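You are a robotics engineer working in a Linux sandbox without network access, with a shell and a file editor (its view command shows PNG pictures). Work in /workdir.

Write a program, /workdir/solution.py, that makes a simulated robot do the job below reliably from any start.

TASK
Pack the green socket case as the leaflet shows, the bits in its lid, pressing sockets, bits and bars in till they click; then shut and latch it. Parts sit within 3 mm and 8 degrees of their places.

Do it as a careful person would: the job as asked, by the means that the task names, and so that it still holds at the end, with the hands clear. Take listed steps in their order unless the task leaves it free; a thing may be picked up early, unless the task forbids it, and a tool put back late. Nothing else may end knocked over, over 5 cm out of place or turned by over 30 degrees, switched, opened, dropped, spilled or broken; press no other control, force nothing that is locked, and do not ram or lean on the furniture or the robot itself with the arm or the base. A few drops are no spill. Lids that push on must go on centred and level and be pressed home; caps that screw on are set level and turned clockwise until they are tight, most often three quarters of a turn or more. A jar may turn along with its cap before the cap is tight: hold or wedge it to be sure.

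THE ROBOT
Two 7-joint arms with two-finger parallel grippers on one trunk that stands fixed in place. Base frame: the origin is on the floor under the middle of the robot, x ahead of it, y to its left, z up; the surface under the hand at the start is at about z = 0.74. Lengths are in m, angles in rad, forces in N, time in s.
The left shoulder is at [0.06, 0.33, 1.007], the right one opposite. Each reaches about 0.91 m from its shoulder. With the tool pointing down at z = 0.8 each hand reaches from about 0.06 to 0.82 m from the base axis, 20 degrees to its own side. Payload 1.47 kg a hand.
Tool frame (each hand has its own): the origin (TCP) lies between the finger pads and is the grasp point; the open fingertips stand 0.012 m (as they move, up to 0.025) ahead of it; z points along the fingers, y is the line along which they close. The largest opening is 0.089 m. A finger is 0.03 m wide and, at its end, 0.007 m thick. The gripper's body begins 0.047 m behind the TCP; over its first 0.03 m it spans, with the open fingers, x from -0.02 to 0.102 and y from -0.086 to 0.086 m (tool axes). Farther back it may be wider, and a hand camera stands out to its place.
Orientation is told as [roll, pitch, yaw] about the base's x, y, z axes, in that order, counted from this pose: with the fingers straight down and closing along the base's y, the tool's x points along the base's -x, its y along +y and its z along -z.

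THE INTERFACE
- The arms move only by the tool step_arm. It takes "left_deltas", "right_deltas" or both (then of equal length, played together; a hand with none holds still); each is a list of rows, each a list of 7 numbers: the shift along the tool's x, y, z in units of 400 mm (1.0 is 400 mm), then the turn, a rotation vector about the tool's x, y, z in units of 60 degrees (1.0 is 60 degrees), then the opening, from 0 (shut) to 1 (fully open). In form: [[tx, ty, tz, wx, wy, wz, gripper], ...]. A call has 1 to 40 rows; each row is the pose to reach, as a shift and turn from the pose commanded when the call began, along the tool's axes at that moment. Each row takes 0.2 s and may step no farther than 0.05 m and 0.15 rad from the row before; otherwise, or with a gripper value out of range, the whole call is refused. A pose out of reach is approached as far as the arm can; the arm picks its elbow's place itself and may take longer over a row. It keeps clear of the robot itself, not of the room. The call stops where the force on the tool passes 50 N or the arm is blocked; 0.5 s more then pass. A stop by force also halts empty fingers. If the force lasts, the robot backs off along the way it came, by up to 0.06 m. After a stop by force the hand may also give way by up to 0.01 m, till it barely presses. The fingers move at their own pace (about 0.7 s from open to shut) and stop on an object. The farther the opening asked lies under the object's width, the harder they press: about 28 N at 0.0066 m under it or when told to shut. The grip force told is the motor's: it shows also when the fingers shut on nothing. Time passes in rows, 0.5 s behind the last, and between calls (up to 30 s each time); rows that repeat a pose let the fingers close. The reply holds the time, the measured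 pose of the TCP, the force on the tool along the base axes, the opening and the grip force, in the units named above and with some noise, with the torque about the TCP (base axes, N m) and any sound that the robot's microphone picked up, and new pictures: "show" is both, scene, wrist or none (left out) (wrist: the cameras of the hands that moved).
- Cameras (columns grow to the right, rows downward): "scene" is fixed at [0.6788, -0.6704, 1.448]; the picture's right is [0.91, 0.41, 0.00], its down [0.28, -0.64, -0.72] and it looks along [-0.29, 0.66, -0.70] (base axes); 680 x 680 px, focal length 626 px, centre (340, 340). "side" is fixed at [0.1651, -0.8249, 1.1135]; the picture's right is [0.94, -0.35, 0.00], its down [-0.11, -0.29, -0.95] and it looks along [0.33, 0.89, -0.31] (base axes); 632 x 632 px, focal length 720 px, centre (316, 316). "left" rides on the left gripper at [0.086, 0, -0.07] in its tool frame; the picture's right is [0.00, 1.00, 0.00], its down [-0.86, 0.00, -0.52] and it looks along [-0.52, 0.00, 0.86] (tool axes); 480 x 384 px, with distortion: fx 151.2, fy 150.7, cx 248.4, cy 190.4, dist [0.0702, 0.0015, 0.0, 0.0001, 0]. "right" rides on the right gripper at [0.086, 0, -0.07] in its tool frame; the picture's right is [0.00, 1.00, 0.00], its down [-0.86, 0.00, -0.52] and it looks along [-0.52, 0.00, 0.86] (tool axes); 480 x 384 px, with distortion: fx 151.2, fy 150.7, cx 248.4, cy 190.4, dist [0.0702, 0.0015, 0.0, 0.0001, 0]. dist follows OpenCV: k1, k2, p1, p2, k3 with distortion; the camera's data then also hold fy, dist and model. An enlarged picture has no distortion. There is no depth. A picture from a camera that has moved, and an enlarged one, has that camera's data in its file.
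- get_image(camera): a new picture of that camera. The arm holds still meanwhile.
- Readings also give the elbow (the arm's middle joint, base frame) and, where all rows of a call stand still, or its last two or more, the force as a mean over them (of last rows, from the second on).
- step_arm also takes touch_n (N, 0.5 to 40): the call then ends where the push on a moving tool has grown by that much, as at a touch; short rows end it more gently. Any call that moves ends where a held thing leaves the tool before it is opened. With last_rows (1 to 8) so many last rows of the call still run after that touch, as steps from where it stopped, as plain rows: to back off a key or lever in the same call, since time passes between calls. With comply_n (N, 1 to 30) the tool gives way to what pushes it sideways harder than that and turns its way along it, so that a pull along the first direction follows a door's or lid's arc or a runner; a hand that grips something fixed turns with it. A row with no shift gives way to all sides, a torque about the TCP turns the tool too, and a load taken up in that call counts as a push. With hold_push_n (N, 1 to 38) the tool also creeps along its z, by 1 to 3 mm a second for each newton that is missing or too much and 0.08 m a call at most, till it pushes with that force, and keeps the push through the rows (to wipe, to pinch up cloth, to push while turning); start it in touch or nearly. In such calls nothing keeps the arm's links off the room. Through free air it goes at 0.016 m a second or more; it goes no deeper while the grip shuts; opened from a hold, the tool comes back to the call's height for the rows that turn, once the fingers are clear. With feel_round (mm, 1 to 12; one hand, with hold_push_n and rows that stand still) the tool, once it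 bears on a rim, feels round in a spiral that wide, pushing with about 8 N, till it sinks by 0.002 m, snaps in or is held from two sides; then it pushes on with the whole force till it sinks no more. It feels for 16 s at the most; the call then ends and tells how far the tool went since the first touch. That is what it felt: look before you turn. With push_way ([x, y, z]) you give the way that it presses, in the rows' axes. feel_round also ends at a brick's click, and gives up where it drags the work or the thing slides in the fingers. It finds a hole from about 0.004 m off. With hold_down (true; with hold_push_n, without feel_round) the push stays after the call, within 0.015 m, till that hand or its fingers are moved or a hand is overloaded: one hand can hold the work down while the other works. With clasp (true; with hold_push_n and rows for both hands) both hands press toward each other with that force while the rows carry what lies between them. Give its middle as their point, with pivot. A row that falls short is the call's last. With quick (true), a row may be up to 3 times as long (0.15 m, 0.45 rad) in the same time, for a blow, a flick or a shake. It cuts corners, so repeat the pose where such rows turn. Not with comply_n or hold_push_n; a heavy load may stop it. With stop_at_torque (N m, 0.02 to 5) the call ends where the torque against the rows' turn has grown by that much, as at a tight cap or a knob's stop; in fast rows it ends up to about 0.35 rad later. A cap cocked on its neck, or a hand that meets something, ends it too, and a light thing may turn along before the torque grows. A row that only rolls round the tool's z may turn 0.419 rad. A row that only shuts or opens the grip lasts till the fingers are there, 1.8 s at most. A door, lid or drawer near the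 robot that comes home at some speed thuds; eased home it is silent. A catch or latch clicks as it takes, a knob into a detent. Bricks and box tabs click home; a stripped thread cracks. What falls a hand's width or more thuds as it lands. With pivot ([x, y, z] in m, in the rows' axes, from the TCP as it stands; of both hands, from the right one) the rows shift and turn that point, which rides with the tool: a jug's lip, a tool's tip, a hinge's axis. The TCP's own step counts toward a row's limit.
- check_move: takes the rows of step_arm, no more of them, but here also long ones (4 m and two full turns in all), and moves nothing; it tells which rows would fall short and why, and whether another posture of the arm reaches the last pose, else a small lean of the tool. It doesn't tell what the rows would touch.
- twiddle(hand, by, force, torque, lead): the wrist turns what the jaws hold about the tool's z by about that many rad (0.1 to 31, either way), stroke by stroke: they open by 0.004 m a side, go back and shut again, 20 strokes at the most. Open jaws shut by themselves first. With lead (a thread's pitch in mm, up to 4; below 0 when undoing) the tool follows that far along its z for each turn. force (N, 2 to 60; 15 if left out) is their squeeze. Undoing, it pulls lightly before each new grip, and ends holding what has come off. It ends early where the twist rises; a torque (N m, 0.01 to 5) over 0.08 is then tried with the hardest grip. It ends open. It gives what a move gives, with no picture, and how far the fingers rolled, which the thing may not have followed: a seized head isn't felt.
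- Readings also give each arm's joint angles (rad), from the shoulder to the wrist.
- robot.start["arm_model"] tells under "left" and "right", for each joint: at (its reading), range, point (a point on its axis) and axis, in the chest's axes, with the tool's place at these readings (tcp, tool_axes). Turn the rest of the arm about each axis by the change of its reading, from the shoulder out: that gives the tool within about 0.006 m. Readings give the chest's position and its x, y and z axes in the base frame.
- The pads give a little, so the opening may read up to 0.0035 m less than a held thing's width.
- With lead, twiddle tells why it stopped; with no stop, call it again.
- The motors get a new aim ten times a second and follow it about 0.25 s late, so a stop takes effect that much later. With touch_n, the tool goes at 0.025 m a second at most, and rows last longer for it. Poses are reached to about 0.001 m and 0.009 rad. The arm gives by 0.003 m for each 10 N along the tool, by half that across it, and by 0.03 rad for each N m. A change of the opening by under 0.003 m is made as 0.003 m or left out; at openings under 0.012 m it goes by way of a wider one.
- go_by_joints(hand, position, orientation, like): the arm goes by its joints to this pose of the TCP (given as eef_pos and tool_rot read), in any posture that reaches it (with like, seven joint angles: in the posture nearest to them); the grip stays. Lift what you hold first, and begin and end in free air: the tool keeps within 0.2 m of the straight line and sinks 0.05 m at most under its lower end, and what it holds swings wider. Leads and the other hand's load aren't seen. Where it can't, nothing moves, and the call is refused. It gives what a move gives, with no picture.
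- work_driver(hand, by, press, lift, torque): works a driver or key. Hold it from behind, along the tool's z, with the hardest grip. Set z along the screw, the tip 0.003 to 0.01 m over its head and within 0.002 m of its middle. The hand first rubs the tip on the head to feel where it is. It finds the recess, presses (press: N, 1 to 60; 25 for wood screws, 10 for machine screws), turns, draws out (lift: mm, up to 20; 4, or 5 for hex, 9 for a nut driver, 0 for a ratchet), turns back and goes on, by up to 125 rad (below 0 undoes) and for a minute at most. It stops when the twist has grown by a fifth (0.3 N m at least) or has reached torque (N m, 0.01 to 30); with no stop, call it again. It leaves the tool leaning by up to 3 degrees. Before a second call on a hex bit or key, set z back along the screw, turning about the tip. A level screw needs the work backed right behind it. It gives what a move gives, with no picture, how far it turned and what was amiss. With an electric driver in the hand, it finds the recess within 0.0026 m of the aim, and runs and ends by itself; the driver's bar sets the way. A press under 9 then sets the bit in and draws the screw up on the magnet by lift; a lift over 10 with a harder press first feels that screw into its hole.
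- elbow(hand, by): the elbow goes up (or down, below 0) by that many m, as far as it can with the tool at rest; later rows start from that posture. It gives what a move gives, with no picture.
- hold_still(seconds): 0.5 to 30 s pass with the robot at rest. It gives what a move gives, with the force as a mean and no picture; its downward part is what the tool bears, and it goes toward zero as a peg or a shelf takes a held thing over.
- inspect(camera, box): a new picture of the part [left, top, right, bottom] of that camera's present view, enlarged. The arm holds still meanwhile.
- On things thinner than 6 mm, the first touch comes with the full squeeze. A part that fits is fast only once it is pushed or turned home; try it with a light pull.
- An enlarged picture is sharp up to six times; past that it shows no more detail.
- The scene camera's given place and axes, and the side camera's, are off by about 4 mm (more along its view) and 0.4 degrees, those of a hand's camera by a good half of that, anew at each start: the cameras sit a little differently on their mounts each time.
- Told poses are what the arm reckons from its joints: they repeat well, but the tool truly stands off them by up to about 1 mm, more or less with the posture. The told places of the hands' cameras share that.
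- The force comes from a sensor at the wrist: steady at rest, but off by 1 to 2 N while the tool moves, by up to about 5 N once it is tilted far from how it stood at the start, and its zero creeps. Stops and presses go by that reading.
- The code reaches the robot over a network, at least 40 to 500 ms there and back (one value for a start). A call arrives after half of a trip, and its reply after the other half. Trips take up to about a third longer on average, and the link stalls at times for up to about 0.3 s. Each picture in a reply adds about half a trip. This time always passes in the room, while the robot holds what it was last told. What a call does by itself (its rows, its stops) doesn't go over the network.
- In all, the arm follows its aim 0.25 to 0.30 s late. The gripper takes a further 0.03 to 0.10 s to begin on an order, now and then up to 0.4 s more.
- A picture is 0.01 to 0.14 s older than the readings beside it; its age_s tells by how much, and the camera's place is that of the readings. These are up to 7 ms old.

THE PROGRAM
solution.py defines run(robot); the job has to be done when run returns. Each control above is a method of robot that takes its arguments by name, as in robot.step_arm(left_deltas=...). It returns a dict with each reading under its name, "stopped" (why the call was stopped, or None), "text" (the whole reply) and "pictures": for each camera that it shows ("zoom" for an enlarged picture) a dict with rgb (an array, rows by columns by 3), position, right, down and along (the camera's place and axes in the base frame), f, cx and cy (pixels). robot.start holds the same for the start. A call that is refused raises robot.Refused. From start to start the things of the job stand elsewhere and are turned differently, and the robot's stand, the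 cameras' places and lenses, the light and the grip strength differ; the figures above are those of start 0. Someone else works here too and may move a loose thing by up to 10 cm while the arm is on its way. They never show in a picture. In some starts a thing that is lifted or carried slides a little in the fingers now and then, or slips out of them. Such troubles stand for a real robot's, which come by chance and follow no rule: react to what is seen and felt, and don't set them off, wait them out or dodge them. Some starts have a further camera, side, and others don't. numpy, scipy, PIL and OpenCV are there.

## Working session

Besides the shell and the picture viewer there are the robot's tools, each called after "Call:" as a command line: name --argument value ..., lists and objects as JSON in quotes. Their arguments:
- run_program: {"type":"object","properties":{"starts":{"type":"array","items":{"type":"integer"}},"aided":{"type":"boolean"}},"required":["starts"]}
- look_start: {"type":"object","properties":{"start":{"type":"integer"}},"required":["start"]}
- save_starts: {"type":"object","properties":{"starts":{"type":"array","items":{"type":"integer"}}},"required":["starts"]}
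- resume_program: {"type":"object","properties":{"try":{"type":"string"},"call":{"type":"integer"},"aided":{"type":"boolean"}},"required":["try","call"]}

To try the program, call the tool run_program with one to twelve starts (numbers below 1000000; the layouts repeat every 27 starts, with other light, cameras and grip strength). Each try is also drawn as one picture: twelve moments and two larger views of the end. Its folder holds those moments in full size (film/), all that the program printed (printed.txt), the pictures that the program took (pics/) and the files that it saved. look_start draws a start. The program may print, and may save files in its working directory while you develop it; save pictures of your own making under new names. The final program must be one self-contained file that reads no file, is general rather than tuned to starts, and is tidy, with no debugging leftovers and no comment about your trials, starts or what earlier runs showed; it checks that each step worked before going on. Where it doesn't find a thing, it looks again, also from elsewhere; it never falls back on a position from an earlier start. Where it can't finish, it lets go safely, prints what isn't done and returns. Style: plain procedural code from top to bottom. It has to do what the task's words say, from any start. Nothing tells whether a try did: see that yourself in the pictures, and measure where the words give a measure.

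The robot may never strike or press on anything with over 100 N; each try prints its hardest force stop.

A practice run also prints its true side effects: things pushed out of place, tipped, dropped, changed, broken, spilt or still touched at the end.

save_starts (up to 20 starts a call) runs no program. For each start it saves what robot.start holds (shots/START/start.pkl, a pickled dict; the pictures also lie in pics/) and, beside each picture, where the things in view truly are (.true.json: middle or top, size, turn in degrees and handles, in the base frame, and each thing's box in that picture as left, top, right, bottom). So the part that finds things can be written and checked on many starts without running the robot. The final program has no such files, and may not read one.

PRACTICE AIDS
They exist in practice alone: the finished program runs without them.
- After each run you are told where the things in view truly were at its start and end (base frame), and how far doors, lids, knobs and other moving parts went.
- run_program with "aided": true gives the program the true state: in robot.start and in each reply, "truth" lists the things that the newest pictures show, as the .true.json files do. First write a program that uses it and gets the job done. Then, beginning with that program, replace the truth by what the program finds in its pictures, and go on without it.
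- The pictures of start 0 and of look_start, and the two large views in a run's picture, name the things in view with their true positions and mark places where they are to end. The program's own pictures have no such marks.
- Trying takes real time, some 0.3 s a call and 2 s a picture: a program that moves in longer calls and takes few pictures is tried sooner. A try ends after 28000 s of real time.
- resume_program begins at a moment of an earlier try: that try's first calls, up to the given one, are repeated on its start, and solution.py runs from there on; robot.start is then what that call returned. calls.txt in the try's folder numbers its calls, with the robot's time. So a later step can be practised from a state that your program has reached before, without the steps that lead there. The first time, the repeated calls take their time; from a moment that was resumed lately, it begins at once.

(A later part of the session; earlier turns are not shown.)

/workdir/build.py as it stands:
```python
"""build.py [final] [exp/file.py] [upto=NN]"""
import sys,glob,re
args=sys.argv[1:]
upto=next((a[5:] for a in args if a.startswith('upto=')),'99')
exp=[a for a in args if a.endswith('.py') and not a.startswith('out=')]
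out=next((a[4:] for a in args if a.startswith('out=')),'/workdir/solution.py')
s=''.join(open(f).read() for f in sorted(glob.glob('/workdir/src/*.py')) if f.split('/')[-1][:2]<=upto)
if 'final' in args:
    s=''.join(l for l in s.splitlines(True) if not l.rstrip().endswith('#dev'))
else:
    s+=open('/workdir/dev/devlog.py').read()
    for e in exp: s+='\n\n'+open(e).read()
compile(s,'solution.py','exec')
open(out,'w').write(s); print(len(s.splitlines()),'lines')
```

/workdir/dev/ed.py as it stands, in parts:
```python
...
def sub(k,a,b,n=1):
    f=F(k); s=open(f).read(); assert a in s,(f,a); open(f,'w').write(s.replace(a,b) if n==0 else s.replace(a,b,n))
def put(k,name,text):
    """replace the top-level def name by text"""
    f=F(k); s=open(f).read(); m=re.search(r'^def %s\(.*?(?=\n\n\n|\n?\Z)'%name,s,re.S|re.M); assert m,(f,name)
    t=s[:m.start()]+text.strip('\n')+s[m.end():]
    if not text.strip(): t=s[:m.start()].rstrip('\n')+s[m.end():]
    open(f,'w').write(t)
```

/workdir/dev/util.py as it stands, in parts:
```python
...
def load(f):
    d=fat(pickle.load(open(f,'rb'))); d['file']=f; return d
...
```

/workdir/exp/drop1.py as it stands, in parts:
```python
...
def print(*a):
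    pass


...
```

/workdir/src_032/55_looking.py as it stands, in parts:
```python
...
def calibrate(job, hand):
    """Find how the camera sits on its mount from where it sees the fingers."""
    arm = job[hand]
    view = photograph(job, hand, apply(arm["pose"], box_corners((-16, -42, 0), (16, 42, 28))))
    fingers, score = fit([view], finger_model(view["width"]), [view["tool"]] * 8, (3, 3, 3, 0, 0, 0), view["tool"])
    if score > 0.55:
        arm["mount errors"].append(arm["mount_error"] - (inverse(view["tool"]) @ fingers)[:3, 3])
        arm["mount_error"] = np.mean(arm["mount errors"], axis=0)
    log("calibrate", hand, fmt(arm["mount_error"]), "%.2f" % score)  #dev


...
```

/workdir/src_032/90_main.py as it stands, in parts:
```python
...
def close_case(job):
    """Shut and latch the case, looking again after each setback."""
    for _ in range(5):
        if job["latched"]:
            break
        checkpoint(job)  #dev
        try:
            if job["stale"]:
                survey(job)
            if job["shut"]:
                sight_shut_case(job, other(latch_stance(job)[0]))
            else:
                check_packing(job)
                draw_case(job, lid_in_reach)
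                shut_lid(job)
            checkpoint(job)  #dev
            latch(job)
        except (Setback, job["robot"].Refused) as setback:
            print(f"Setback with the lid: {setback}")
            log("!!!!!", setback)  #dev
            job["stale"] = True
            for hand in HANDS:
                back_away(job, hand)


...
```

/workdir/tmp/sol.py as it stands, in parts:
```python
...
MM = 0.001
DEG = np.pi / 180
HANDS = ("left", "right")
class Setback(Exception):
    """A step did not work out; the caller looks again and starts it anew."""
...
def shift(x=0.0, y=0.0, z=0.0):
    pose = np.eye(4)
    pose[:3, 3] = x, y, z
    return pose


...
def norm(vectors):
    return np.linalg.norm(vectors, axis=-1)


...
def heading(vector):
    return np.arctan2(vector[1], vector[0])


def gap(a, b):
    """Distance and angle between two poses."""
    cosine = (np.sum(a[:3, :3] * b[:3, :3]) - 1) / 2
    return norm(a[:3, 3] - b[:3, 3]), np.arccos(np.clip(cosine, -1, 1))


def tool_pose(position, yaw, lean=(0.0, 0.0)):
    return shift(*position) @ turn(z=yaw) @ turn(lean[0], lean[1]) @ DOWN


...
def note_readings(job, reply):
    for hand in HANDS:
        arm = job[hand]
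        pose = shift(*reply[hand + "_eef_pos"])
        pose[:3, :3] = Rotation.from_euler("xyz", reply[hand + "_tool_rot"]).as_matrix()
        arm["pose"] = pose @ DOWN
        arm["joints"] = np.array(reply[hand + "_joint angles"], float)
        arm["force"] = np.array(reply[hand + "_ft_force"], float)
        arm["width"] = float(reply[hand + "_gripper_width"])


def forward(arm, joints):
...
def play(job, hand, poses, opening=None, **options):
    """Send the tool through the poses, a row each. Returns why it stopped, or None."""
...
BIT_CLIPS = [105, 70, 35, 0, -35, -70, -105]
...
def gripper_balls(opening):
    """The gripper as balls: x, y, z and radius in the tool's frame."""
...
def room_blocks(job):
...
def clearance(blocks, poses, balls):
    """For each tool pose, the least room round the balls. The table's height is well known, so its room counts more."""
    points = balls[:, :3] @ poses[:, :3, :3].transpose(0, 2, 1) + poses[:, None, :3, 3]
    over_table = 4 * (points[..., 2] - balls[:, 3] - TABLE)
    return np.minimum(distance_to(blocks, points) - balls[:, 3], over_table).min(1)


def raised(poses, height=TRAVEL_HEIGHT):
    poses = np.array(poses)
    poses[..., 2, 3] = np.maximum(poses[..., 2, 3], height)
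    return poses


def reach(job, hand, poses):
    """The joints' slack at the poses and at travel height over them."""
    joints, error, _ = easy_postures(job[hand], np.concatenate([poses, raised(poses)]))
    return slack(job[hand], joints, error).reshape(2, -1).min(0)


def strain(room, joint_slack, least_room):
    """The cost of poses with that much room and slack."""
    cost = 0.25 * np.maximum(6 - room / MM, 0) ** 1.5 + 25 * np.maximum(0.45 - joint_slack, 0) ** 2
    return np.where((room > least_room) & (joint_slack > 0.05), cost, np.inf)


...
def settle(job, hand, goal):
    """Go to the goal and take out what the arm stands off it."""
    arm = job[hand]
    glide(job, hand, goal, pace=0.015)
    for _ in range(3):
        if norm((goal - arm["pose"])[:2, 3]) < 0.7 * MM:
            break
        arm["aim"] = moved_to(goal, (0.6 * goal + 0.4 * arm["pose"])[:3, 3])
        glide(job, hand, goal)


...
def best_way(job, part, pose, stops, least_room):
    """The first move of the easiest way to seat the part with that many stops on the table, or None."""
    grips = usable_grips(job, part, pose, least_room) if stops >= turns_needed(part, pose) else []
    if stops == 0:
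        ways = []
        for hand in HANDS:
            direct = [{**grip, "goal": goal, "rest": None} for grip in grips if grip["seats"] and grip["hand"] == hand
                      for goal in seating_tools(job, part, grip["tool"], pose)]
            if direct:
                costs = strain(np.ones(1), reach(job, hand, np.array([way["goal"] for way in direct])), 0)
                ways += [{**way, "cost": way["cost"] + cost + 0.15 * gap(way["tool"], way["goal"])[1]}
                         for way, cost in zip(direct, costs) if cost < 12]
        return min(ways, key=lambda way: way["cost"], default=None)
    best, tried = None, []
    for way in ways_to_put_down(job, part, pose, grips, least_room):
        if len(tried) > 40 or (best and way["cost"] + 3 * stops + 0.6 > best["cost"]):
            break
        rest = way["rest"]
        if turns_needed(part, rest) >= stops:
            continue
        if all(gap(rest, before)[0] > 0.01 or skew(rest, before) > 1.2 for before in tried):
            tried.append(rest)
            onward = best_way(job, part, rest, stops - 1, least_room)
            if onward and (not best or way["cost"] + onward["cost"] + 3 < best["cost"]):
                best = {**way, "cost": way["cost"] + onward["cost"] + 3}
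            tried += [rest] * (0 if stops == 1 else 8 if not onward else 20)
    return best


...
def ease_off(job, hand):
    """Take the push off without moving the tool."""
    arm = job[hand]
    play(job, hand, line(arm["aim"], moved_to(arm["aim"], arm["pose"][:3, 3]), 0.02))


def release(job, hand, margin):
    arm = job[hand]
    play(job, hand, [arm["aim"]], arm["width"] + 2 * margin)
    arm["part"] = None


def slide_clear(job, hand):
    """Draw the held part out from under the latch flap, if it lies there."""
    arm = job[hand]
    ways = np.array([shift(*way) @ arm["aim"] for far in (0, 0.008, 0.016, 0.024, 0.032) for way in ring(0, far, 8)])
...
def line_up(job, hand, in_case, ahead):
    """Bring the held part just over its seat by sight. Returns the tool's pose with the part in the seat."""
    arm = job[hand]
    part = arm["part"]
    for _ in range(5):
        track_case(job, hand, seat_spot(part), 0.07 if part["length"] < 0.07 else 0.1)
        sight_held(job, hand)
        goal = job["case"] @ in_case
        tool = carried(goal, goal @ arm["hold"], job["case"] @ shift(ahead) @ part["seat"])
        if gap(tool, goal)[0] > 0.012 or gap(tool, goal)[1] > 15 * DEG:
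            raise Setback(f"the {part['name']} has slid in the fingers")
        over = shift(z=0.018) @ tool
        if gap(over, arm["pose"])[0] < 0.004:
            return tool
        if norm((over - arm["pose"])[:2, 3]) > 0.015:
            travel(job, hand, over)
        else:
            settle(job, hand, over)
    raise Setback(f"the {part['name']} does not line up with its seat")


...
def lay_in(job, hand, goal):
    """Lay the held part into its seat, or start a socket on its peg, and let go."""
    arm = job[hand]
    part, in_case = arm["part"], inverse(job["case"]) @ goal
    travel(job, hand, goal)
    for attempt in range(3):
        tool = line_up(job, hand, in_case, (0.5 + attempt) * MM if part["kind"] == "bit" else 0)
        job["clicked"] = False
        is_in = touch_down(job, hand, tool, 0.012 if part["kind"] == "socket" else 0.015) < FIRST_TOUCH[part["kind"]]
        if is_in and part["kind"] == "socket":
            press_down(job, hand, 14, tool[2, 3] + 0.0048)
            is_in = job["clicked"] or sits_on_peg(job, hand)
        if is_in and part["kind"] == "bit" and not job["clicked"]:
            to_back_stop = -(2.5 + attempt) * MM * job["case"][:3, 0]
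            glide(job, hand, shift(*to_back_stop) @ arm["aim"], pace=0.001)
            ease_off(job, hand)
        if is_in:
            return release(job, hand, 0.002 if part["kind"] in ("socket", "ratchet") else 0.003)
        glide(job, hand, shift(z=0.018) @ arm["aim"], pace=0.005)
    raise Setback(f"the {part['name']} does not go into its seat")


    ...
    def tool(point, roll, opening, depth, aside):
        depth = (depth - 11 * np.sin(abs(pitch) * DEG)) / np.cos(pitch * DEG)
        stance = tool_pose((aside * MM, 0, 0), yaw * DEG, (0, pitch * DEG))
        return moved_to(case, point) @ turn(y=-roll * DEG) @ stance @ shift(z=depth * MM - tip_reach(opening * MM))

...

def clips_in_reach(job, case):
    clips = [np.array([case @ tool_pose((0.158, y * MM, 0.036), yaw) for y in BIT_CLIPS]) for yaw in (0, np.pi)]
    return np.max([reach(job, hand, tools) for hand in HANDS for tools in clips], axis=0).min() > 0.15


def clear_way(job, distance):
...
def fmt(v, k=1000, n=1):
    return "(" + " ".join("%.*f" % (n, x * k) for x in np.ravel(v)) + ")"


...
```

```bash
cd /workdir && cat dev/ed.py && cat > tmp/e33.py <<'EOF'
import sys; sys.path.insert(0,'dev')
from ed import *
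sub('20','''        arm["width"] = float(reply[hand + "_gripper_width"])
''','''        arm["width"] = float(reply[hand + "_gripper_width"])
        arm["squeeze"] = float(reply[hand + "_grasp_force"])
''')
put('70','release','''def release(job, hand, margin):
    """Open the fingers by the margin on each side, and further while they still pinch something."""
    arm = job[hand]
    for _ in range(3):
        play(job, hand, [arm["aim"]], arm["width"] + 2 * margin)
        if arm["squeeze"] < 8:
            break
    arm["part"] = None
''')
sub('75','release(job, hand, 0.002 if part["kind"] in ("socket", "ratchet") else 0.003)','release(job, hand, 0.003 if part["kind"] == "bar" else 0.002)')
sub('70','''    arm = job[hand]
    start, extra_weight''','''    arm = job[hand]
    ease_off(job, hand)
    start, extra_weight''')
sub('50','''    for _ in range(3):
        if norm((goal - arm["pose"])[:2, 3]) < 0.7 * MM:''','''    for _ in range(3):
        if norm(arm["force"]) > 10:
            raise Setback(f"the {hand} hand has met something")
        if norm((goal - arm["pose"])[:2, 3]) < 0.7 * MM:''')
sub('50','''def raised(poses''','''def elbow_room(job, tools):
    """For tool poses over the case, the room between the hand and the wall or the leaflet."""
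    return clearance(room_blocks(job), shift(z=0.01) @ tools, gripper_balls(0.03))


def raised(poses''')
sub('60','''                costs = strain(np.ones(1), reach(job, hand, np.array([way["goal"] for way in direct])), 0)
''','''                goals = np.array([way["goal"] for way in direct])
                costs = strain(elbow_room(job, goals) / 4, reach(job, hand, goals), 0.0025)
''')
sub('75','''        if gap(tool, goal)[0] > 0.012 or gap(tool, goal)[1] > 15 * DEG:''','''        if gap(tool, goal)[0] > 0.012 or gap(tool, goal)[1] > 15 * DEG or elbow_room(job, tool[None])[0] < 0.004:''')
put('80','clips_in_reach','''def clips_in_reach(job, case):
    clips = [np.array([case @ tool_pose((0.158, y * MM, 0.036), yaw) for y in BIT_CLIPS]) for yaw in (0, np.pi)]
    usable = [(reach(job, hand, tools) > 0.15) & (elbow_room(job, tools) > 0.015) for hand in HANDS for tools in clips]
    return np.any(usable, axis=0).all()
''')
EOF
timeout 20 python3 tmp/e33.py; cat src/55_looking.py
```

```text
import re,glob
def F(k): return glob.glob('/workdir/src/%s*'%k)[0]
def sub(k,a,b,n=1):
    f=F(k); s=open(f).read(); assert a in s,(f,a); open(f,'w').write(s.replace(a,b) if n==0 else s.replace(a,b,n))
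def put(k,name,text):
    """replace the top-level def name by text"""
    f=F(k); s=open(f).read(); m=re.search(r'^def %s\(.*?(?=\n\n\n|\n?\Z)'%name,s,re.S|re.M); assert m,(f,name)
    t=s[:m.start()]+text.strip('\n')+s[m.end():]
    if not text.strip(): t=s[:m.start()].rstrip('\n')+s[m.end():]
    open(f,'w').write(t)


# ---------------------------------------------------------------- looking

def calibrate(job, hand):
    """Find how the camera sits on its mount from where it sees the fingers."""
    arm = job[hand]
    view = photograph(job, hand, apply(arm["pose"], box_corners((-16, -42, 0), (16, 42, 28))))
    fingers, score = fit([view], finger_model(view["width"]), [view["tool"]] * 8, (3, 3, 3, 0, 0, 0), view["tool"])
    if score > 0.55:
        arm["mount errors"].append(arm["mount_error"] - (inverse(view["tool"]) @ fingers)[:3, 3])
        arm["mount_error"] = np.mean(arm["mount errors"], axis=0)
    log("calibrate", hand, fmt(arm["mount_error"]), "%.2f" % score)  #dev


def place_case(job, pose):
    job["case"] = pose
    for part in job["parts"]:
        if part["seated"]:
            part["pose"] = pose @ part["seat"]


def camera_over(arm, point, height, yaw):
    """The pose of the tool, that high over the table, that has the camera straight over the point."""
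    tool = tool_pose((0, 0, TABLE + height), yaw, (0, 10 * DEG))
    return shift(*(point[:2] - (tool @ arm["mount"])[:2, 3])) @ tool


def look_round(job):
    """Pictures of the whole table, from other places each time."""
    aside = [(0, 0), (0.05, -0.05), (-0.06, 0.04)][job["surveys"] % 3]
    job["surveys"] += 1
    views = []
    for hand in HANDS:
        arm, side = job[hand], side_of(hand)
        park(job, other(hand))
        for y in (0.14 * side, 0.42 * side):
            fly(job, hand, camera_over(arm, (0.52 + aside[0], y + side * aside[1]), 0.28, side * 90 * DEG), 0.06)
            for tile in itertools.product((0.33, 0.55, 0.77), (y - 0.07, y + 0.07), [TABLE]):
                views.append(photograph(job, hand, tile + box_corners((-125, -85, 0), (125, 85, 0))))
            before = arm["mount_error"]
            calibrate(job, hand)
            for view in views[-6:]:
                view["camera"][:3, 3] += view["tool"][:3, :3] @ (arm["mount_error"] - before)
    return views


def look_behind_lid(job):
    """Pictures of the strip of table that the open lid hides from the front."""
    hand, case = hand_by(job, job["case"]), job["case"]
    stations = [[camera_over(job[hand], apply(case, (x, 0, 0)), 0.16, yaw * DEG * side_of(hand))]
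                for x in np.arange(0.28, 0.1, -0.02) for yaw in (135, 90, 170)]
    fly(job, hand, first_easy(job, hand, stations)[0], 0.06)
    return [photograph(job, hand, ring(apply(case, (0.25, y, 0)), 0.09)) for y in (0.07, -0.07)]


def survey(job):
    """Look over the whole table and find the case and the loose parts."""
    views = look_round(job)
    if "room" not in job:
        job["room"] = find_room(views)
    case = find_case(job, views)
    job["shut"] = case is None
    if case is None and all(part["seated"] for part in job["parts"]):
        case = find_shut_case(views)
    if case is None:
        raise Setback("the case is not in view")
    place_case(job, case)
    if not job["shut"]:
        views += look_behind_lid(job)
        dump(job, "survey", views=views, truth=job["robot"].truth)  #dev
        find_parts(job, views)
    job["stale"] = False
    log("survey", fmt(case[:3, 3]), [part["name"] for part in job["parts"] if part["pose"] is None])  #dev


def held_solids(arm):
    return [part_solid(arm["part"], arm["pose"] @ arm["hold"], 3)] if arm["part"] else []


def measure_case(job, hand, spot, points):
    """Fit the open case round a spot of it to a picture of those of its points; tells whether it fits."""
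    view = photograph(job, hand, apply(job["case"], points))
    model = placed(case_model(job["parts"]), inverse(shift(*spot)))
    hinge = apply(job["case"], box_corners((70, -136, 5), (86, 136, 27)))
    hidden = [hinge, *held_solids(job[hand]), *finger_solids(view)]
    guess = shift(z=TABLE - job["case"][2, 3]) @ job["case"] @ shift(*spot)
    pose, score = fit([view], model, [guess] * 4, (2, 2, 0.7, 0, 0, 0.7), hidden=hidden, rounds=10)
    log("case", fmt((pose - guess)[:3, 3]), "%.1f deg %.2f" % (rotation_vector(pose @ inverse(guess))[2] / DEG, score))  #dev
    dump(job, "case", view=view, name="case", pose=pose @ shift(*-np.asarray(spot)), score=score, hidden=hidden)  #dev
    if score > 0.46:
        place_case(job, pose @ inverse(shift(*spot)))
    return score > 0.46


def track_case(job, hand, spot, radius):
    """Measure the open case anew: close by, failing that as a whole, failing that after a search."""
    close_by = np.vstack([ring(spot, radius), ring((0.1, spot[1], 0), 0.025)])
    whole = ring((0.08, 0.5 * spot[1], 0), 0.15)
    if measure_case(job, hand, spot, close_by) or measure_case(job, hand, spot, whole):
        return
    job["stale"] = True
    around = [photograph(job, hand, ring(point, 0.13)) for point in ring(apply(job["case"], (0.1, 0, 0)), 0.11, 4)]
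    found = find_case(job, around, held_solids(job[hand]))
    if found is not None:
        place_case(job, found)
    if found is None or not measure_case(job, hand, spot, whole):
        raise Setback("the case is not where it was")


def shows_other_colour(job, view, part, pose):
    """Whether the band at that pose clearly has the colour of another part of about the same shape."""
    model = part["model"]
    on_band = model[(model[:, 10] == LAYERS.index(part["colour"])) & (model[:, 11] > 0)]
    points, _, shown, _ = aspect(view, clear_pixels(view, finger_solids(view)), on_band, pose[None])
    if shown.sum() < 8:
        return False
    pixels = pixel_index(view, project(view, apply(pose, points[shown]))[0])
    hue, saturation, _ = np.float32(layer(view, "hsv").reshape(-1, 3)[pixels]).T
    off = {name: np.where(saturation > 0.25, np.abs((hue - middle + 180) % 360 - 180), 180)
           for name, (middle, _, _) in HUES.items()}
    off["white"] = np.full(len(hue), 25 if part["colour"] == "white" or saturation.max() < 0.2 else 180)
    alike = [each for each in job["parts"]
             if each["kind"] == part["kind"] and abs(each["width"] - part["width"]) < 4 * MM]
    return any(np.mean(off[each["colour"]] + 10 < np.minimum(off[part["colour"]], 45)) > 0.35 for each in alike)


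def forget_place(part):
    part["not at"].append(part["pose"][:3, 3])
    part["pose"] = None


def look_closely(job, hand, points):
    """Two pictures of the points from above, one from either side."""
    arm, middle, views = job[hand], np.mean(points, axis=0), []
    yaws = [yaw_and_lean(arm["aim"])[0], 90 * DEG * side_of(hand), 135 * DEG * side_of(hand)]
    stations = [camera_over(arm, middle - (back, 0, 0), 0.11, yaw) for back in (0, 0.03, 0.06, 0.1) for yaw in yaws]
    for tool in first_easy(job, hand, [[each @ shift(y=0.04), each @ shift(y=-0.04)] for each in stations]):
        travel(job, hand, tool)
        views.append(photograph(job, hand, points))
    return views


def shows_other_shape(job, views, part, pose, score):
    """Whether another loose part of the same colour clearly matches better at that pose."""
    for rival in job["parts"] if 0.4 < score < 0.6 else ():
        if rival is not part and rival["colour"] == part["colour"] and not rival["seated"]:
            rival_pose, rival_score = fit_on_table(job, views, rival, colour_spot(part, pose))
            if rival_score > score + 0.1 and runs_through(part_blocks([{**part, "pose": pose}]), rival, rival_pose):
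                return True
    return False


def identified(job, views, part, fits):
    """The best of the fits that does not turn out to be another part."""
    return best_of([(pose, score) for pose, score in fits
                    if not any(shows_other_colour(job, view, part, pose) for view in views)
                    and not shows_other_shape(job, views, part, pose, score)], fits[0][0][:3, 3])


def examine(job, hand, part):
    """Measure a loose part anew from two places above it, and the case too if it lies in that."""
    point = colour_spot(part, part["pose"])
    views, outside = look_closely(job, hand, part_solid(part, part["pose"], 22)), off_case(job["case"], point)
    if outside < 0:
        spot = apply(inverse(job["case"]), point) * (1, 1, 0)
        measure_case(job, hand, spot, ring(spot, 0.08))
    fits = [fit_on_table(job, views, part, point) if outside > -0.005 else best_of([], point)]
    if outside < part["length"] / 2 and fits[0][1] < 0.55:
        pose, score = fit_aloft(job, views, part, point, 0.012 + part["length"] / 8)
        fits += [(pose, score)] if score > fits[0][1] + 0.1 else []
    pose, score = identified(job, views, part, fits)
    log("sight", part["name"], fmt((pose - part["pose"])[:3, 3]), "%.1f deg %.2f close" % (skew(pose, part["pose"]) / DEG, score))  #dev
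    dump(job, "sight", view=views[0], views=views[1:], name=part["name"], pose=pose, score=score, guess=part["pose"], case=job["case"], truth=job["robot"].truth)  #dev
    if score < 0.45:
        forget_place(part)
        raise Setback(f"the {part['name']} is not where it was")
    part["pose"] = pose


def sight_part(job, hand, part):
    """Measure a loose part anew from where the hand is, or from above if it does not show well from there."""
    over, pose, score = job[hand]["aim"], part["pose"], 0
    end_on = abs(unit((over @ job[hand]["mount"] - pose)[:3, 3]) @ pose[:3, 0]) > np.cos(20 * DEG)
    if not end_on and not is_aloft(part, pose):
        views = [photograph(job, hand, part_solid(part, pose, 22))]
        pose, score = identified(job, views, part, [fit_on_table(job, views, part, colour_spot(part, pose))])
        log("sight", part["name"], fmt((pose - part["pose"])[:3, 3]), "%.1f deg %.2f" % (skew(pose, part["pose"]) / DEG, score))  #dev
        dump(job, "sight", view=views[0], views=views[1:], name=part["name"], pose=pose, score=score, guess=part["pose"], case=job["case"], truth=job["robot"].truth)  #dev
    if score > 0.52:
        part["pose"] = pose
    else:
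        examine(job, hand, part)
        travel(job, hand, over)


def search_case(job, part):
    """Look for a part in the case from close by, patch by patch, beginning where it was last."""
    hand, case, pitch = hand_by(job, job["case"]), job["case"], max(0.062, 0.6 * part["length"])
    last = (case @ part["seat"])[:3, 3] if part["last at"] is None else part["last at"]
    xs, ys = (np.linspace(low, high, 2 * round((high - low) / pitch) + 1)[1::2]
              for low, high in [(-0.08, 0.236), (-0.14, 0.14)])
    patches = sorted(apply(case, list(itertools.product(xs, ys, [0.02]))), key=lambda patch: norm(patch - last))
    best = 0.5 if part["pose"] is None else 0.55
    for point in patches:
        views = look_closely(job, hand, ring(point, 0.7 * pitch + part["length"] / 2))
        pose, score = identified(job, views, part, [fit_aloft(job, views, part, point, 0.62 * pitch)])
        log("search", part["name"], fmt(apply(inverse(case), point), n=0), fmt(apply(inverse(case), pose[:3, 3]), n=0), "%.2f" % score)  #dev
        dump(job, "search", view=views[0], views=views[1:], name=part["name"], pose=pose, score=score, guess=shift(*point), case=case, truth=job["robot"].truth)  #dev
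        if score - mistrust(part, pose) > best:
            part["pose"], best = pose, score - mistrust(part, pose)
        if best > 0.6:
            break


def sight_held(job, hand):
    """Measure how the part sits between the fingers."""
    arm = job[hand]
    part = arm["part"]
    view = photograph(job, hand, part_solid(part, arm["pose"] @ arm["hold"], 10))
    hidden = finger_solids(view) if part["kind"] in ("bar", "ratchet") else ()
    model = part["model"][part["model"][:, 11] > 0] if part["kind"] == "bar" else part["model"]
    guess = view["tool"] @ arm["hold"]
    pose, score = fit([view], model, [guess] * 4, (1.5, 0.3, 0.3, 0.3, 1, 1), view["tool"], hidden)
    if gap(pose, guess)[0] > 1.5 * MM or score < 0.6:
        slid, better = fit([view], model, [guess] * 24, (4, 0.3, 4, 0.3, 8, 1), view["tool"], hidden, 16)
        if better > score + 0.04:
            pose, score = slid, better
    log("held", part["name"], fmt((inverse(view["tool"]) @ pose - arm["hold"])[:3, 3]), "%.1f deg %.2f" % (skew(pose, guess) / DEG, score))  #dev
    dump(job, "held", view=view, name=part["name"], pose=pose, score=score)  #dev
    if score < 0.4:
        raise Setback(f"the {part['name']} does not sit in the fingers as it should")
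    arm["hold"] = inverse(view["tool"]) @ pose
```

```bash
cd /workdir && sed -i 's/elbow_room/wall_room/g' src/*.py && sed -i 's/    for _ in range(5):\n        if job\["latched"\]/X/' src/90_main.py && timeout 20 python3 - <<'EOF'
import sys; sys.path.insert(0,'dev')
from ed import *
sub('90','''    for _ in range(5):
        if job["latched"]:''','''    for _ in range(7):
        if job["latched"]:''')
EOF
python3 build.py out=tmp/cur.py && head -20 dev/vis.py && cat > dev/clips.py <<'EOF'
import sys,glob,pickle,re; sys.path.insert(0,'/workdir/tmp')
from cur import *
seen={}
for d in sorted(glob.glob('/workdir/runs/0[23]*'),reverse=True):
    s=int(d.split('start')[1])%27; ks=sorted(glob.glob(d+'/k*.pkl'))
    if s in seen or len(ks)<3: continue
    j=pickle.load(open(ks[1],'rb'))
    if 'room' in j and 'case' in j: seen[s]=j
for s in sorted(seen):
    job=seen[s]; case=job['case']
    farthest = min(job["case"][0, 3] - job["room"]["cloth"][0][0] - 0.06, 0.13)
    out=[]
    for extra in (0,0.05,0.09):
        c=shift(extra)@case
        out.append(next((round(step*1000) for step in np.arange(0, 0.2, 0.011) if clips_in_reach(job, c @ shift(-step))), None))
    clips=np.array([case @ tool_pose((0.158, y * MM, 0.036), np.pi) for y in BIT_CLIPS])
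    print(s,fmt(case[:2,3],n=0),'%.0f'%(heading(case[:,0])/DEG),'wall %.3f'%job['room']['wall'],'far %.0f'%(farthest*1000),out,fmt(wall_room(job,clips).min(),n=0))
EOF
timeout 300 python3 dev/clips.py
```

```text
2368 lines
import sys,subprocess; sys.path.insert(0,'/workdir/dev')
from util import *
subprocess.run([sys.executable,'/workdir/build.py','out=/workdir/tmp/sol.py'],stdout=subprocess.DEVNULL,check=True)
from sol import *
import sol
np.set_printoptions(precision=2,suppress=True,linewidth=200)
NUM=dict(ten=0,eleven=1,twelve=2,thirteen=3,fourteen=4,fifteen=5,seventeen=6,nineteen=7)
def survey_data(s,run='014'):
    d=loads(f'/workdir/runs/{run}_start{s}/*survey.pkl')[0]
    for k in ('views','fingers','close'):
        for v in d[k]: v['layers']={}
    st=start(s); job={'left':{},'right':{}}; note_readings(job,st); d['cal']={}
    for h in HANDS:
        M0=inverse(job[h]['pose'])@camera_pose(st['pictures'][h]); V=[v for k in ('views','fingers','close') for v in d[k] if v['hand']==h]
        for v in V: v['tool']=v['camera']@inverse(M0)
        E=[-(inverse(v['tool'])@fit([v],finger_model(v['width']),[v['tool']]*4,(2.5,2.5,2.5,0,0,0),v['tool'])[0])[:3,3] for v in d['fingers'] if v['hand']==h and v['width']>.05]
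        e=np.mean(E,0); d['cal'][h]=(M0,e)
        for v in V: v['camera']=shift(*v['tool'][:3,:3]@e)@v['camera']
    return d
def true_pose(t):
0 (448 39) 2 wall 0.798 far 66 [0, 11, 55] (11)
1 (489 52) -0 wall 0.846 far 59 [0, 0, 33] (19)
2 (475 114) -7 wall 0.796 far 93 [0, 44, 77] (-17)
3 (496 105) -4 wall 0.848 far 64 [0, 11, 55] (-2)
4 (493 -17) 2 wall 0.848 far 59 [0, 0, 44] (20)
5 (383 -5) -2 wall 0.748 far 51 [0, 0, 22] (20)
6 (528 -99) -7 wall 0.848 far 96 [0, 55, 99] (26)
7 (440 -98) 0 wall 0.802 far 60 [0, 0, 33] (28)
8 (451 -40) 3 wall 0.794 far 69 [0, 0, 44] (45)
9 (503 27) 3 wall 0.846 far 71 [0, 22, 55] (64)
10 (508 77) -2 wall 0.848 far 78 [0, 22, 55] (30)
11 (499 -54) -2 wall 0.850 far 67 [0, 11, 55] (29)
12 (414 49) -2 wall 0.748 far 80 [0, 22, 66] (1)
13 (466 -57) -11 wall 0.794 far 84 [0, 11, 55] (-4)
14 (511 42) -3 wall 0.846 far 81 [0, 22, 66] (-6)
15 (466 115) -6 wall 0.796 far 84 [0, 22, 66] (-10)
16 (438 -51) 0 wall 0.794 far 58 [0, 0, 33] (26)
17 (440 -44) 1 wall 0.796 far 58 [0, 0, 33] (40)
18 (516 -45) 3 wall 0.800 far 130 [22, 66, 110] (5)
19 (430 -16) -0 wall 0.796 far 48 [0, 0, 0] (61)
20 (490 -2) 0 wall 0.846 far 58 [0, 11, 44] (25)
21 (412 63) 7 wall 0.796 far 30 [0, 0, 0] (68)
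22 (449 -86) -1 wall 0.796 far 69 [0, 11, 44] (11)
23 (494 -31) 3 wall 0.846 far 62 [0, 0, 44] (74)
24 (389 -116) -2 wall 0.748 far 59 [0, 22, 55] (6)
25 (440 100) -0 wall 0.798 far 56 [0, 11, 55] (0)
26 (519 1) 0 wall 0.898 far 37 [0, 33, 77] (35)
```

```bash
cd /workdir && python3 build.py final out=tmp/fin.py && timeout 60 python3 dev/check.py tmp/fin.py all; cat src/30_pictures.py src/35_fit.py
```

```text
2263 lines


# ---------------------------------------------------------------- pictures

# Two mixes of red, green and blue in which the checks of the tablecloth cancel out.
UNCHECKED = np.array([[-0.548, 0.458, 1.090], [-0.624, 1.619, -0.995]], np.float32)
# Middle of the hue and its half width in degrees, and the least saturation.
HUES = {"red": (3, 8, 0.42), "orange": (21, 8, 0.50), "yellow": (50, 11, 0.42), "green": (133, 21, 0.28),
        "blue": (227, 10, 0.3), "purple": (275, 16, 0.30), "pink": (339, 12, 0.22),
        "shell": (146, 18, 0.20), "cloth": (204, 12, 0.12), "floor": (28, 12, 0.16)}
LAYERS = ["edge", *HUES, "white", "dark", "chrome", "busy"]
EDGE_BINS = 8


def camera_pose(picture):
    pose = shift(*picture["position"])
    axes = np.stack([picture["right"], picture["down"], picture["along"]], 1)
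    pose[:3, :3] = Rotation.from_matrix(axes).as_matrix()
    return pose


def colour_cast(picture):
    """How the camera shows grey things, as red, green and blue relative to green."""
    colours = np.float32(cv2.blur(np.asarray(picture["rgb"]), (4, 4))[::4, ::4]).reshape(-1, 3)
    colours = colours[(colours.max(1) < 245) & (colours.min(1) > 30)]
    shares, cast = colours / colours[:, 1:2], np.ones(3, np.float32)
    for tinted in (0.4, 0.25, 0.15):
        cast = np.median([cast, *shares[np.ptp(shares / cast, axis=1) < tinted]], axis=0)
    return cast


def ring(centre, radius, count=12):
    angles = np.arange(count) * 2 * np.pi / count
    return np.asarray(centre) + radius * np.stack([np.cos(angles), np.sin(angles), 0 * angles], 1)


def photograph(job, hand, points):
    """An enlarged picture of the points, taken by the hand's camera."""
    arm = job[hand]
    lens = arm["lens"]
    seen = apply(inverse(arm["pose"] @ arm["mount"]), points)
    flat = np.clip(seen[:, :2] / np.maximum(seen[:, 2:], 0.02), -2, 2)
    square = (flat ** 2).sum(1, keepdims=True)
    flat *= 1 + lens["dist"][0] * square + lens["dist"][1] * square ** 2
    pixels = flat * [lens["f"], lens["fy"]] + [lens["cx"], lens["cy"]]
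    size = np.array(lens["rgb"].shape[1::-1])
    half = size / 2 * np.clip((np.ptp(pixels, axis=0) / size).max(), 1 / 6, 0.8)
    middle = np.clip((pixels.min(0) + pixels.max(0)) / 2, half, size - half)
    box = [int(round(side)) for side in (*(middle - half), *(middle + half))]
    reply = job["robot"].inspect(camera=hand, box=box)
    listen(job, reply)
    picture = reply["pictures"]["zoom"]
    arm["pose"] = camera_pose(picture) @ inverse(arm["mount"])
    return {"rgb": np.asarray(picture["rgb"]), "f": picture["f"], "centre": np.array([picture["cx"], picture["cy"]]),
            "camera": shift(*arm["pose"][:3, :3] @ arm["mount_error"]) @ camera_pose(picture),
            "tool": arm["pose"], "width": arm["width"], "cast": arm["cast"], "layers": {}}


def project(view, points):
    """Pixel places and depths of the points."""
    seen = (points - view["camera"][:3, 3]) @ view["camera"][:3, :3]
    depth = np.maximum(seen[..., 2], 0.01)
    return seen[..., :2] * (view["f"] / depth)[..., None] + (view["centre"] - 0.5), depth


def ramp(value, low, high):
    return np.clip((value - low) / (high - low), 0, 1)


def balanced(view):
    """The view's colours without the camera's cast; overexposed parts stay white."""
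    return np.float32(np.minimum(view["rgb"] / view["cast"], 255 / view["cast"].max()))


def develop(view):
    """Colours, and edges other than those of the cloth's pattern."""
    soft = cv2.GaussianBlur(balanced(view), (0, 0), 1.0)
    mixes = soft @ UNCHECKED.T
    level = cv2.GaussianBlur(soft.max(2), (0, 0), 3) + 25
    slopes = np.stack([cv2.Sobel(mixes, -1, 1, 0), cv2.Sobel(mixes, -1, 0, 1)], -1)
    strength = norm(slopes)
    slope = np.where(strength[..., :1] > strength[..., 1:], slopes[:, :, 0], slopes[:, :, 1]) / level[..., None]
    across, down = (np.ascontiguousarray(1000 * part, np.int16) for part in np.moveaxis(slope, 2, 0))
    view["layers"].update(hsv=np.float16(cv2.cvtColor(soft, cv2.COLOR_RGB2HSV)), plain=np.float16(mixes[..., 0]),
                          direction=np.float16(np.arctan2(slope[..., 0], -slope[..., 1])),
                          lines=cv2.Canny(across, down, 170, 300, L2gradient=True) > 0)


def likeness(view, name):
    """How well each pixel fits the name, from 0 to 1."""
    layers = view["layers"]
    hue, saturation, value = np.float32(np.moveaxis(layers["hsv"], 2, 0))
    if name == "white":
        return ramp(saturation, 0.3, 0.2) * (1 - likeness(view, "dark"))
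    if name == "dark":
        brightest = cv2.blur(cv2.dilate(value, np.ones((61, 61), np.uint8)), (61, 61))
        return ramp(value / np.maximum(brightest, 1), 0.55, 0.35)
    if name == "chrome":
        return ramp(saturation, 0.3, 0.2) * ramp(value / (np.percentile(value, 25) + 5), 1.5, 2.0)
    if name == "busy":
        plain = np.uint8(np.clip(layers["plain"], 0, 255))
        ground = cv2.medianBlur(plain, 101)
        contrast = cv2.blur(cv2.absdiff(plain, ground) / (np.float32(ground) + 20), (9, 9))
        texture = cv2.blur(np.float32(layers["lines"]), (31, 31))
        return ramp(contrast, 0.04, 0.12) * ramp(texture, 0.04, 0.07) * (1 - likeness(view, "cloth"))
    middle, half, least = HUES[name]
    off = np.abs((hue - middle + 180) % 360 - 180)
    return ramp(off, half + 2, half - 2) * ramp(saturation, least - 0.06, least + 0.06) * ramp(value, 20, 35)


def edge_distances(view):
    """For each direction, how many pixels each pixel lies from the nearest edge that runs that way."""
    lines, direction = view["layers"]["lines"], np.float32(view["layers"]["direction"])
    near = [np.abs(wrap(2 * direction - 2 * np.pi * i / EDGE_BINS)) < 48 * DEG for i in range(EDGE_BINS)]
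    return np.stack([cv2.distanceTransform(np.uint8(~(lines & chosen)), cv2.DIST_L2, 5) for chosen in near])


def layer(view, name):
    """The likeness from 0 to 255, or for "edge" the distances in quarters of a pixel; kept as bytes."""
    layers = view["layers"]
    if not layers:
        develop(view)
    if name not in layers:
        values = 4 * np.minimum(edge_distances(view), 63) if name == "edge" else 255 * likeness(view, name)
        layers[name] = np.uint8(values + 0.5)
    return layers[name]


def clear_pixels(view, solids):
    """The pixels that none of the solids, given by their corners, cover."""
    clear = np.zeros(view["rgb"].shape[:2], np.uint8)
    clear[3:-3, 3:-3] = 1
    for corners in solids:
        hull = cv2.convexHull(np.int32(np.clip(project(view, corners)[0], -9000, 9000)))
        cv2.fillConvexPoly(clear, hull, 0)
    return clear > 0


# ---------------------------------------------------------------- fitting models to pictures
# A model is a table of marks. Each has a place, the direction of its edge, the direction from which it can be
# seen, a radius by which it lies out on a round body's outline, the layer that it is to match, and a weight.

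def marks(points, weight, match="edge", along=(1, 0, 0), facing=(0, 0, 0), radius=0.0):
    table = np.zeros((len(points), 12))
    table[:, :3], table[:, 3:6], table[:, 6:9] = np.asarray(points) * MM, unit(np.asarray(along, float)), facing
    table[:, 9:] = radius * MM, LAYERS.index(match), weight / len(points)
    return table


def stroke(start, end, weight, count=6, facing=(0, 0, 0)):
    return marks(np.linspace(start, end, 2 * count + 1)[1::2], weight, "edge", np.subtract(end, start), facing)


def circle(centre, radius, weight, count=16):
    spokes = ring(0, 1, count)
    return marks(centre + radius * spokes, weight, along=np.cross(spokes, (0, 0, 1)))


def frame(x0, x1, y0, y1, z, weight, count=3):
    corners = [(x0, y0, z), (x1, y0, z), (x1, y1, z), (x0, y1, z)]
    return np.vstack([stroke(corners[i - 1], corners[i], weight / 4, count) for i in range(4)])


def patch(xs, ys, z, weight, match):
    return marks(list(itertools.product(xs, ys, [z])), weight, match)


def flanks(x0, x1, radius, weight, match="edge", count=8):
    """Both outlines of a cylinder that lies along x."""
    axis = np.linspace((x0, 0, 0), (x1, 0, 0), count)
    return np.vstack([marks(axis, weight / 2, match, radius=side * radius) for side in (1, -1)])


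def hoop(x, radius, weight, match="edge", face=0, count=20):
    """A circle round x: on the cylinder's side, or on the end face that looks toward face * x."""
    spokes = np.roll(ring(0, 1, count), 1, axis=1)
    return marks((x, 0, 0) + radius * spokes, weight, match, np.cross(spokes, (1, 0, 0)),
                 (face, 0, 0) if face else spokes)


def placed(model, pose, scale=1.0):
    """The model moved to the pose, with its weights scaled."""
    directions = model[:, 3:9].reshape(-1, 2, 3) @ pose[:3, :3].T
    return np.hstack([apply(pose, model[:, :3]), directions.reshape(-1, 6), model[:, 9:] * (1, 1, scale)])


def pixel_index(view, pixels):
    rows, columns = view["rgb"].shape[:2]
    whole = (pixels + 0.5).astype(int)
    return np.clip(whole[..., 1], 0, rows - 1) * columns + np.clip(whole[..., 0], 0, columns - 1)


def aspect(view, clear, model, poses):
    """For each pose: where the marks lie on the body, which face the camera, which show, and their edges' bins."""
    rotations, places, radii = poses[:, :3, :3], poses[:, None, :3, 3], model[:, 9]
    to_eye = (view["camera"][:3, 3] - places) @ rotations - model[:, :3]
    sideways = np.cross(model[:, 3:6], to_eye)
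    points = model[:, :3] + sideways * (radii / np.sqrt(np.maximum(norm(sideways) ** 2 - radii ** 2, 1e-6)))[..., None]
    pixels = project(view, points @ rotations.transpose(0, 2, 1) + places)[0]
    ahead = project(view, (points + MM * model[:, 3:6]) @ rotations.transpose(0, 2, 1) + places)[0] - pixels
    bins = np.round(np.arctan2(ahead[..., 1], ahead[..., 0]) / np.pi * EDGE_BINS).astype(int) % EDGE_BINS
    facing = (unit(to_eye) * model[:, 6:9]).sum(-1) >= 0.2 * norm(model[:, 6:9])
    facing &= norm(sideways) >= 2 * np.abs(radii)
    return points, facing, facing & clear.ravel()[pixel_index(view, pixels)], bins


def agreement(views, clears, model, poses, tolerance, share):
    """How well the poses, in groups that lie near their first, match the views: about 0 to 1."""
    aspects = [aspect(view, clear, model, poses[:, 0]) for view, clear in zip(views, clears)]
    facing, times_shown = np.sum([each[1:3] for each in aspects], axis=0)
    total, wanted = 0.0, np.maximum(model[:, 11], 0)
    for view, clear, (points, _, shown, bins) in zip(views, clears, aspects):
        pixels, depth = project(view, points[:, None] @ poses[..., :3, :3].swapaxes(2, 3) + poses[..., None, :3, 3])
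        index = pixel_index(view, pixels)
        weights = (shown * model[:, 11] / np.maximum(times_shown, 1))[:, None]
        for number in np.unique(model[:, 10]).astype(int):
            chosen = model[:, 10] == number
            values = layer(view, LAYERS[number]).ravel()
            if number == 0:
                distance = values[index[..., chosen] + clear.size * bins[:, None, chosen]] / np.float32(4)
                match = 1 / (1 + (distance / (0.7 + tolerance * view["f"] / depth[:, :1, chosen])) ** 2)
            else:
                match = values[index[..., chosen]] / np.float32(255)
            total = total + (match * weights[..., chosen]).sum(-1)
    possible = (times_shown > 0) @ wanted + 0.03 * np.abs(model[:, 11]).sum() / len(views)
    return total / np.maximum(possible, share * (facing > 0) @ wanted)[:, None]


def fit(views, model, guesses, spread, axes=np.eye(4), hidden=(), rounds=12, share=0.0):
    """The pose near one of the guesses that matches the views best, and its agreement.

    spread tells how far it may lie from a guess: three shifts in mm and three turns in degrees along the axes.
    hidden lists solids that stand before the thing; share is how much of it has to show for a full score."""
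    random = np.random.default_rng(0)
    clears = [clear_pixels(view, hidden) for view in views]
    guesses = np.reshape(guesses, (-1, 4, 4))
    scale = np.array(spread) * np.repeat([MM, DEG], 3)
    offsets = np.zeros((len(guesses), 6))
    reach = max(scale[:3].max(), MM)
    for step in np.geomspace(1, 0.12 * MM / reach, rounds):
        tries = random.normal(size=(len(guesses), 48 if len(guesses) > 4 else 160, 6)) * step * (scale > 0)
        tries *= random.uniform(size=(*tries.shape[:2], 1)) * 1.2 + 0.2
        tries[:, 0] = 0
        tries += offsets[:, None]
        changes = (tries * scale).reshape(-1, 2, 3) @ axes[:3, :3].T
        poses = np.repeat(guesses, tries.shape[1], axis=0)
        poses[:, :3, 3] += changes[:, 0]
        poses[:, :3, :3] = Rotation.from_rotvec(changes[:, 1]).as_matrix() @ poses[:, :3, :3]
        poses = poses.reshape(len(guesses), -1, 4, 4)
        scores = np.vstack([agreement(views, clears, model, poses[i:i + 8], 0.25 * MM + 0.4 * step * reach, share)
                            for i in range(0, len(poses), 8)])
        scores -= 0.002 * norm(tries) ** 2
        best = scores.argmax(1)
        kept = np.argsort(-scores.max(1))[:max(2, int(0.7 * len(guesses)))]
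        guesses, offsets = guesses[kept], tries[kept, best[kept]]
    return poses[kept[0], best[kept[0]]], scores.max()Traceback (most recent call last):
  File "/workdir/dev/check.py", line 3, in <module>
    f=sys.argv[1] if len(sys.argv)>1 else '/workdir/solution.py'; src=open(f).read(); os.chdir('/workdir/tmp'); G=runpy.run_path(f)
                                                                                                                  ~~~~~~~~~~~~~~^^^
  File "<frozen runpy>", line 293, in run_path
  File "<frozen runpy>", line 261, in _get_code_from_file
FileNotFoundError: [Errno 2] No such file or directory: '/workdir/tmp/tmp/fin.py'
```

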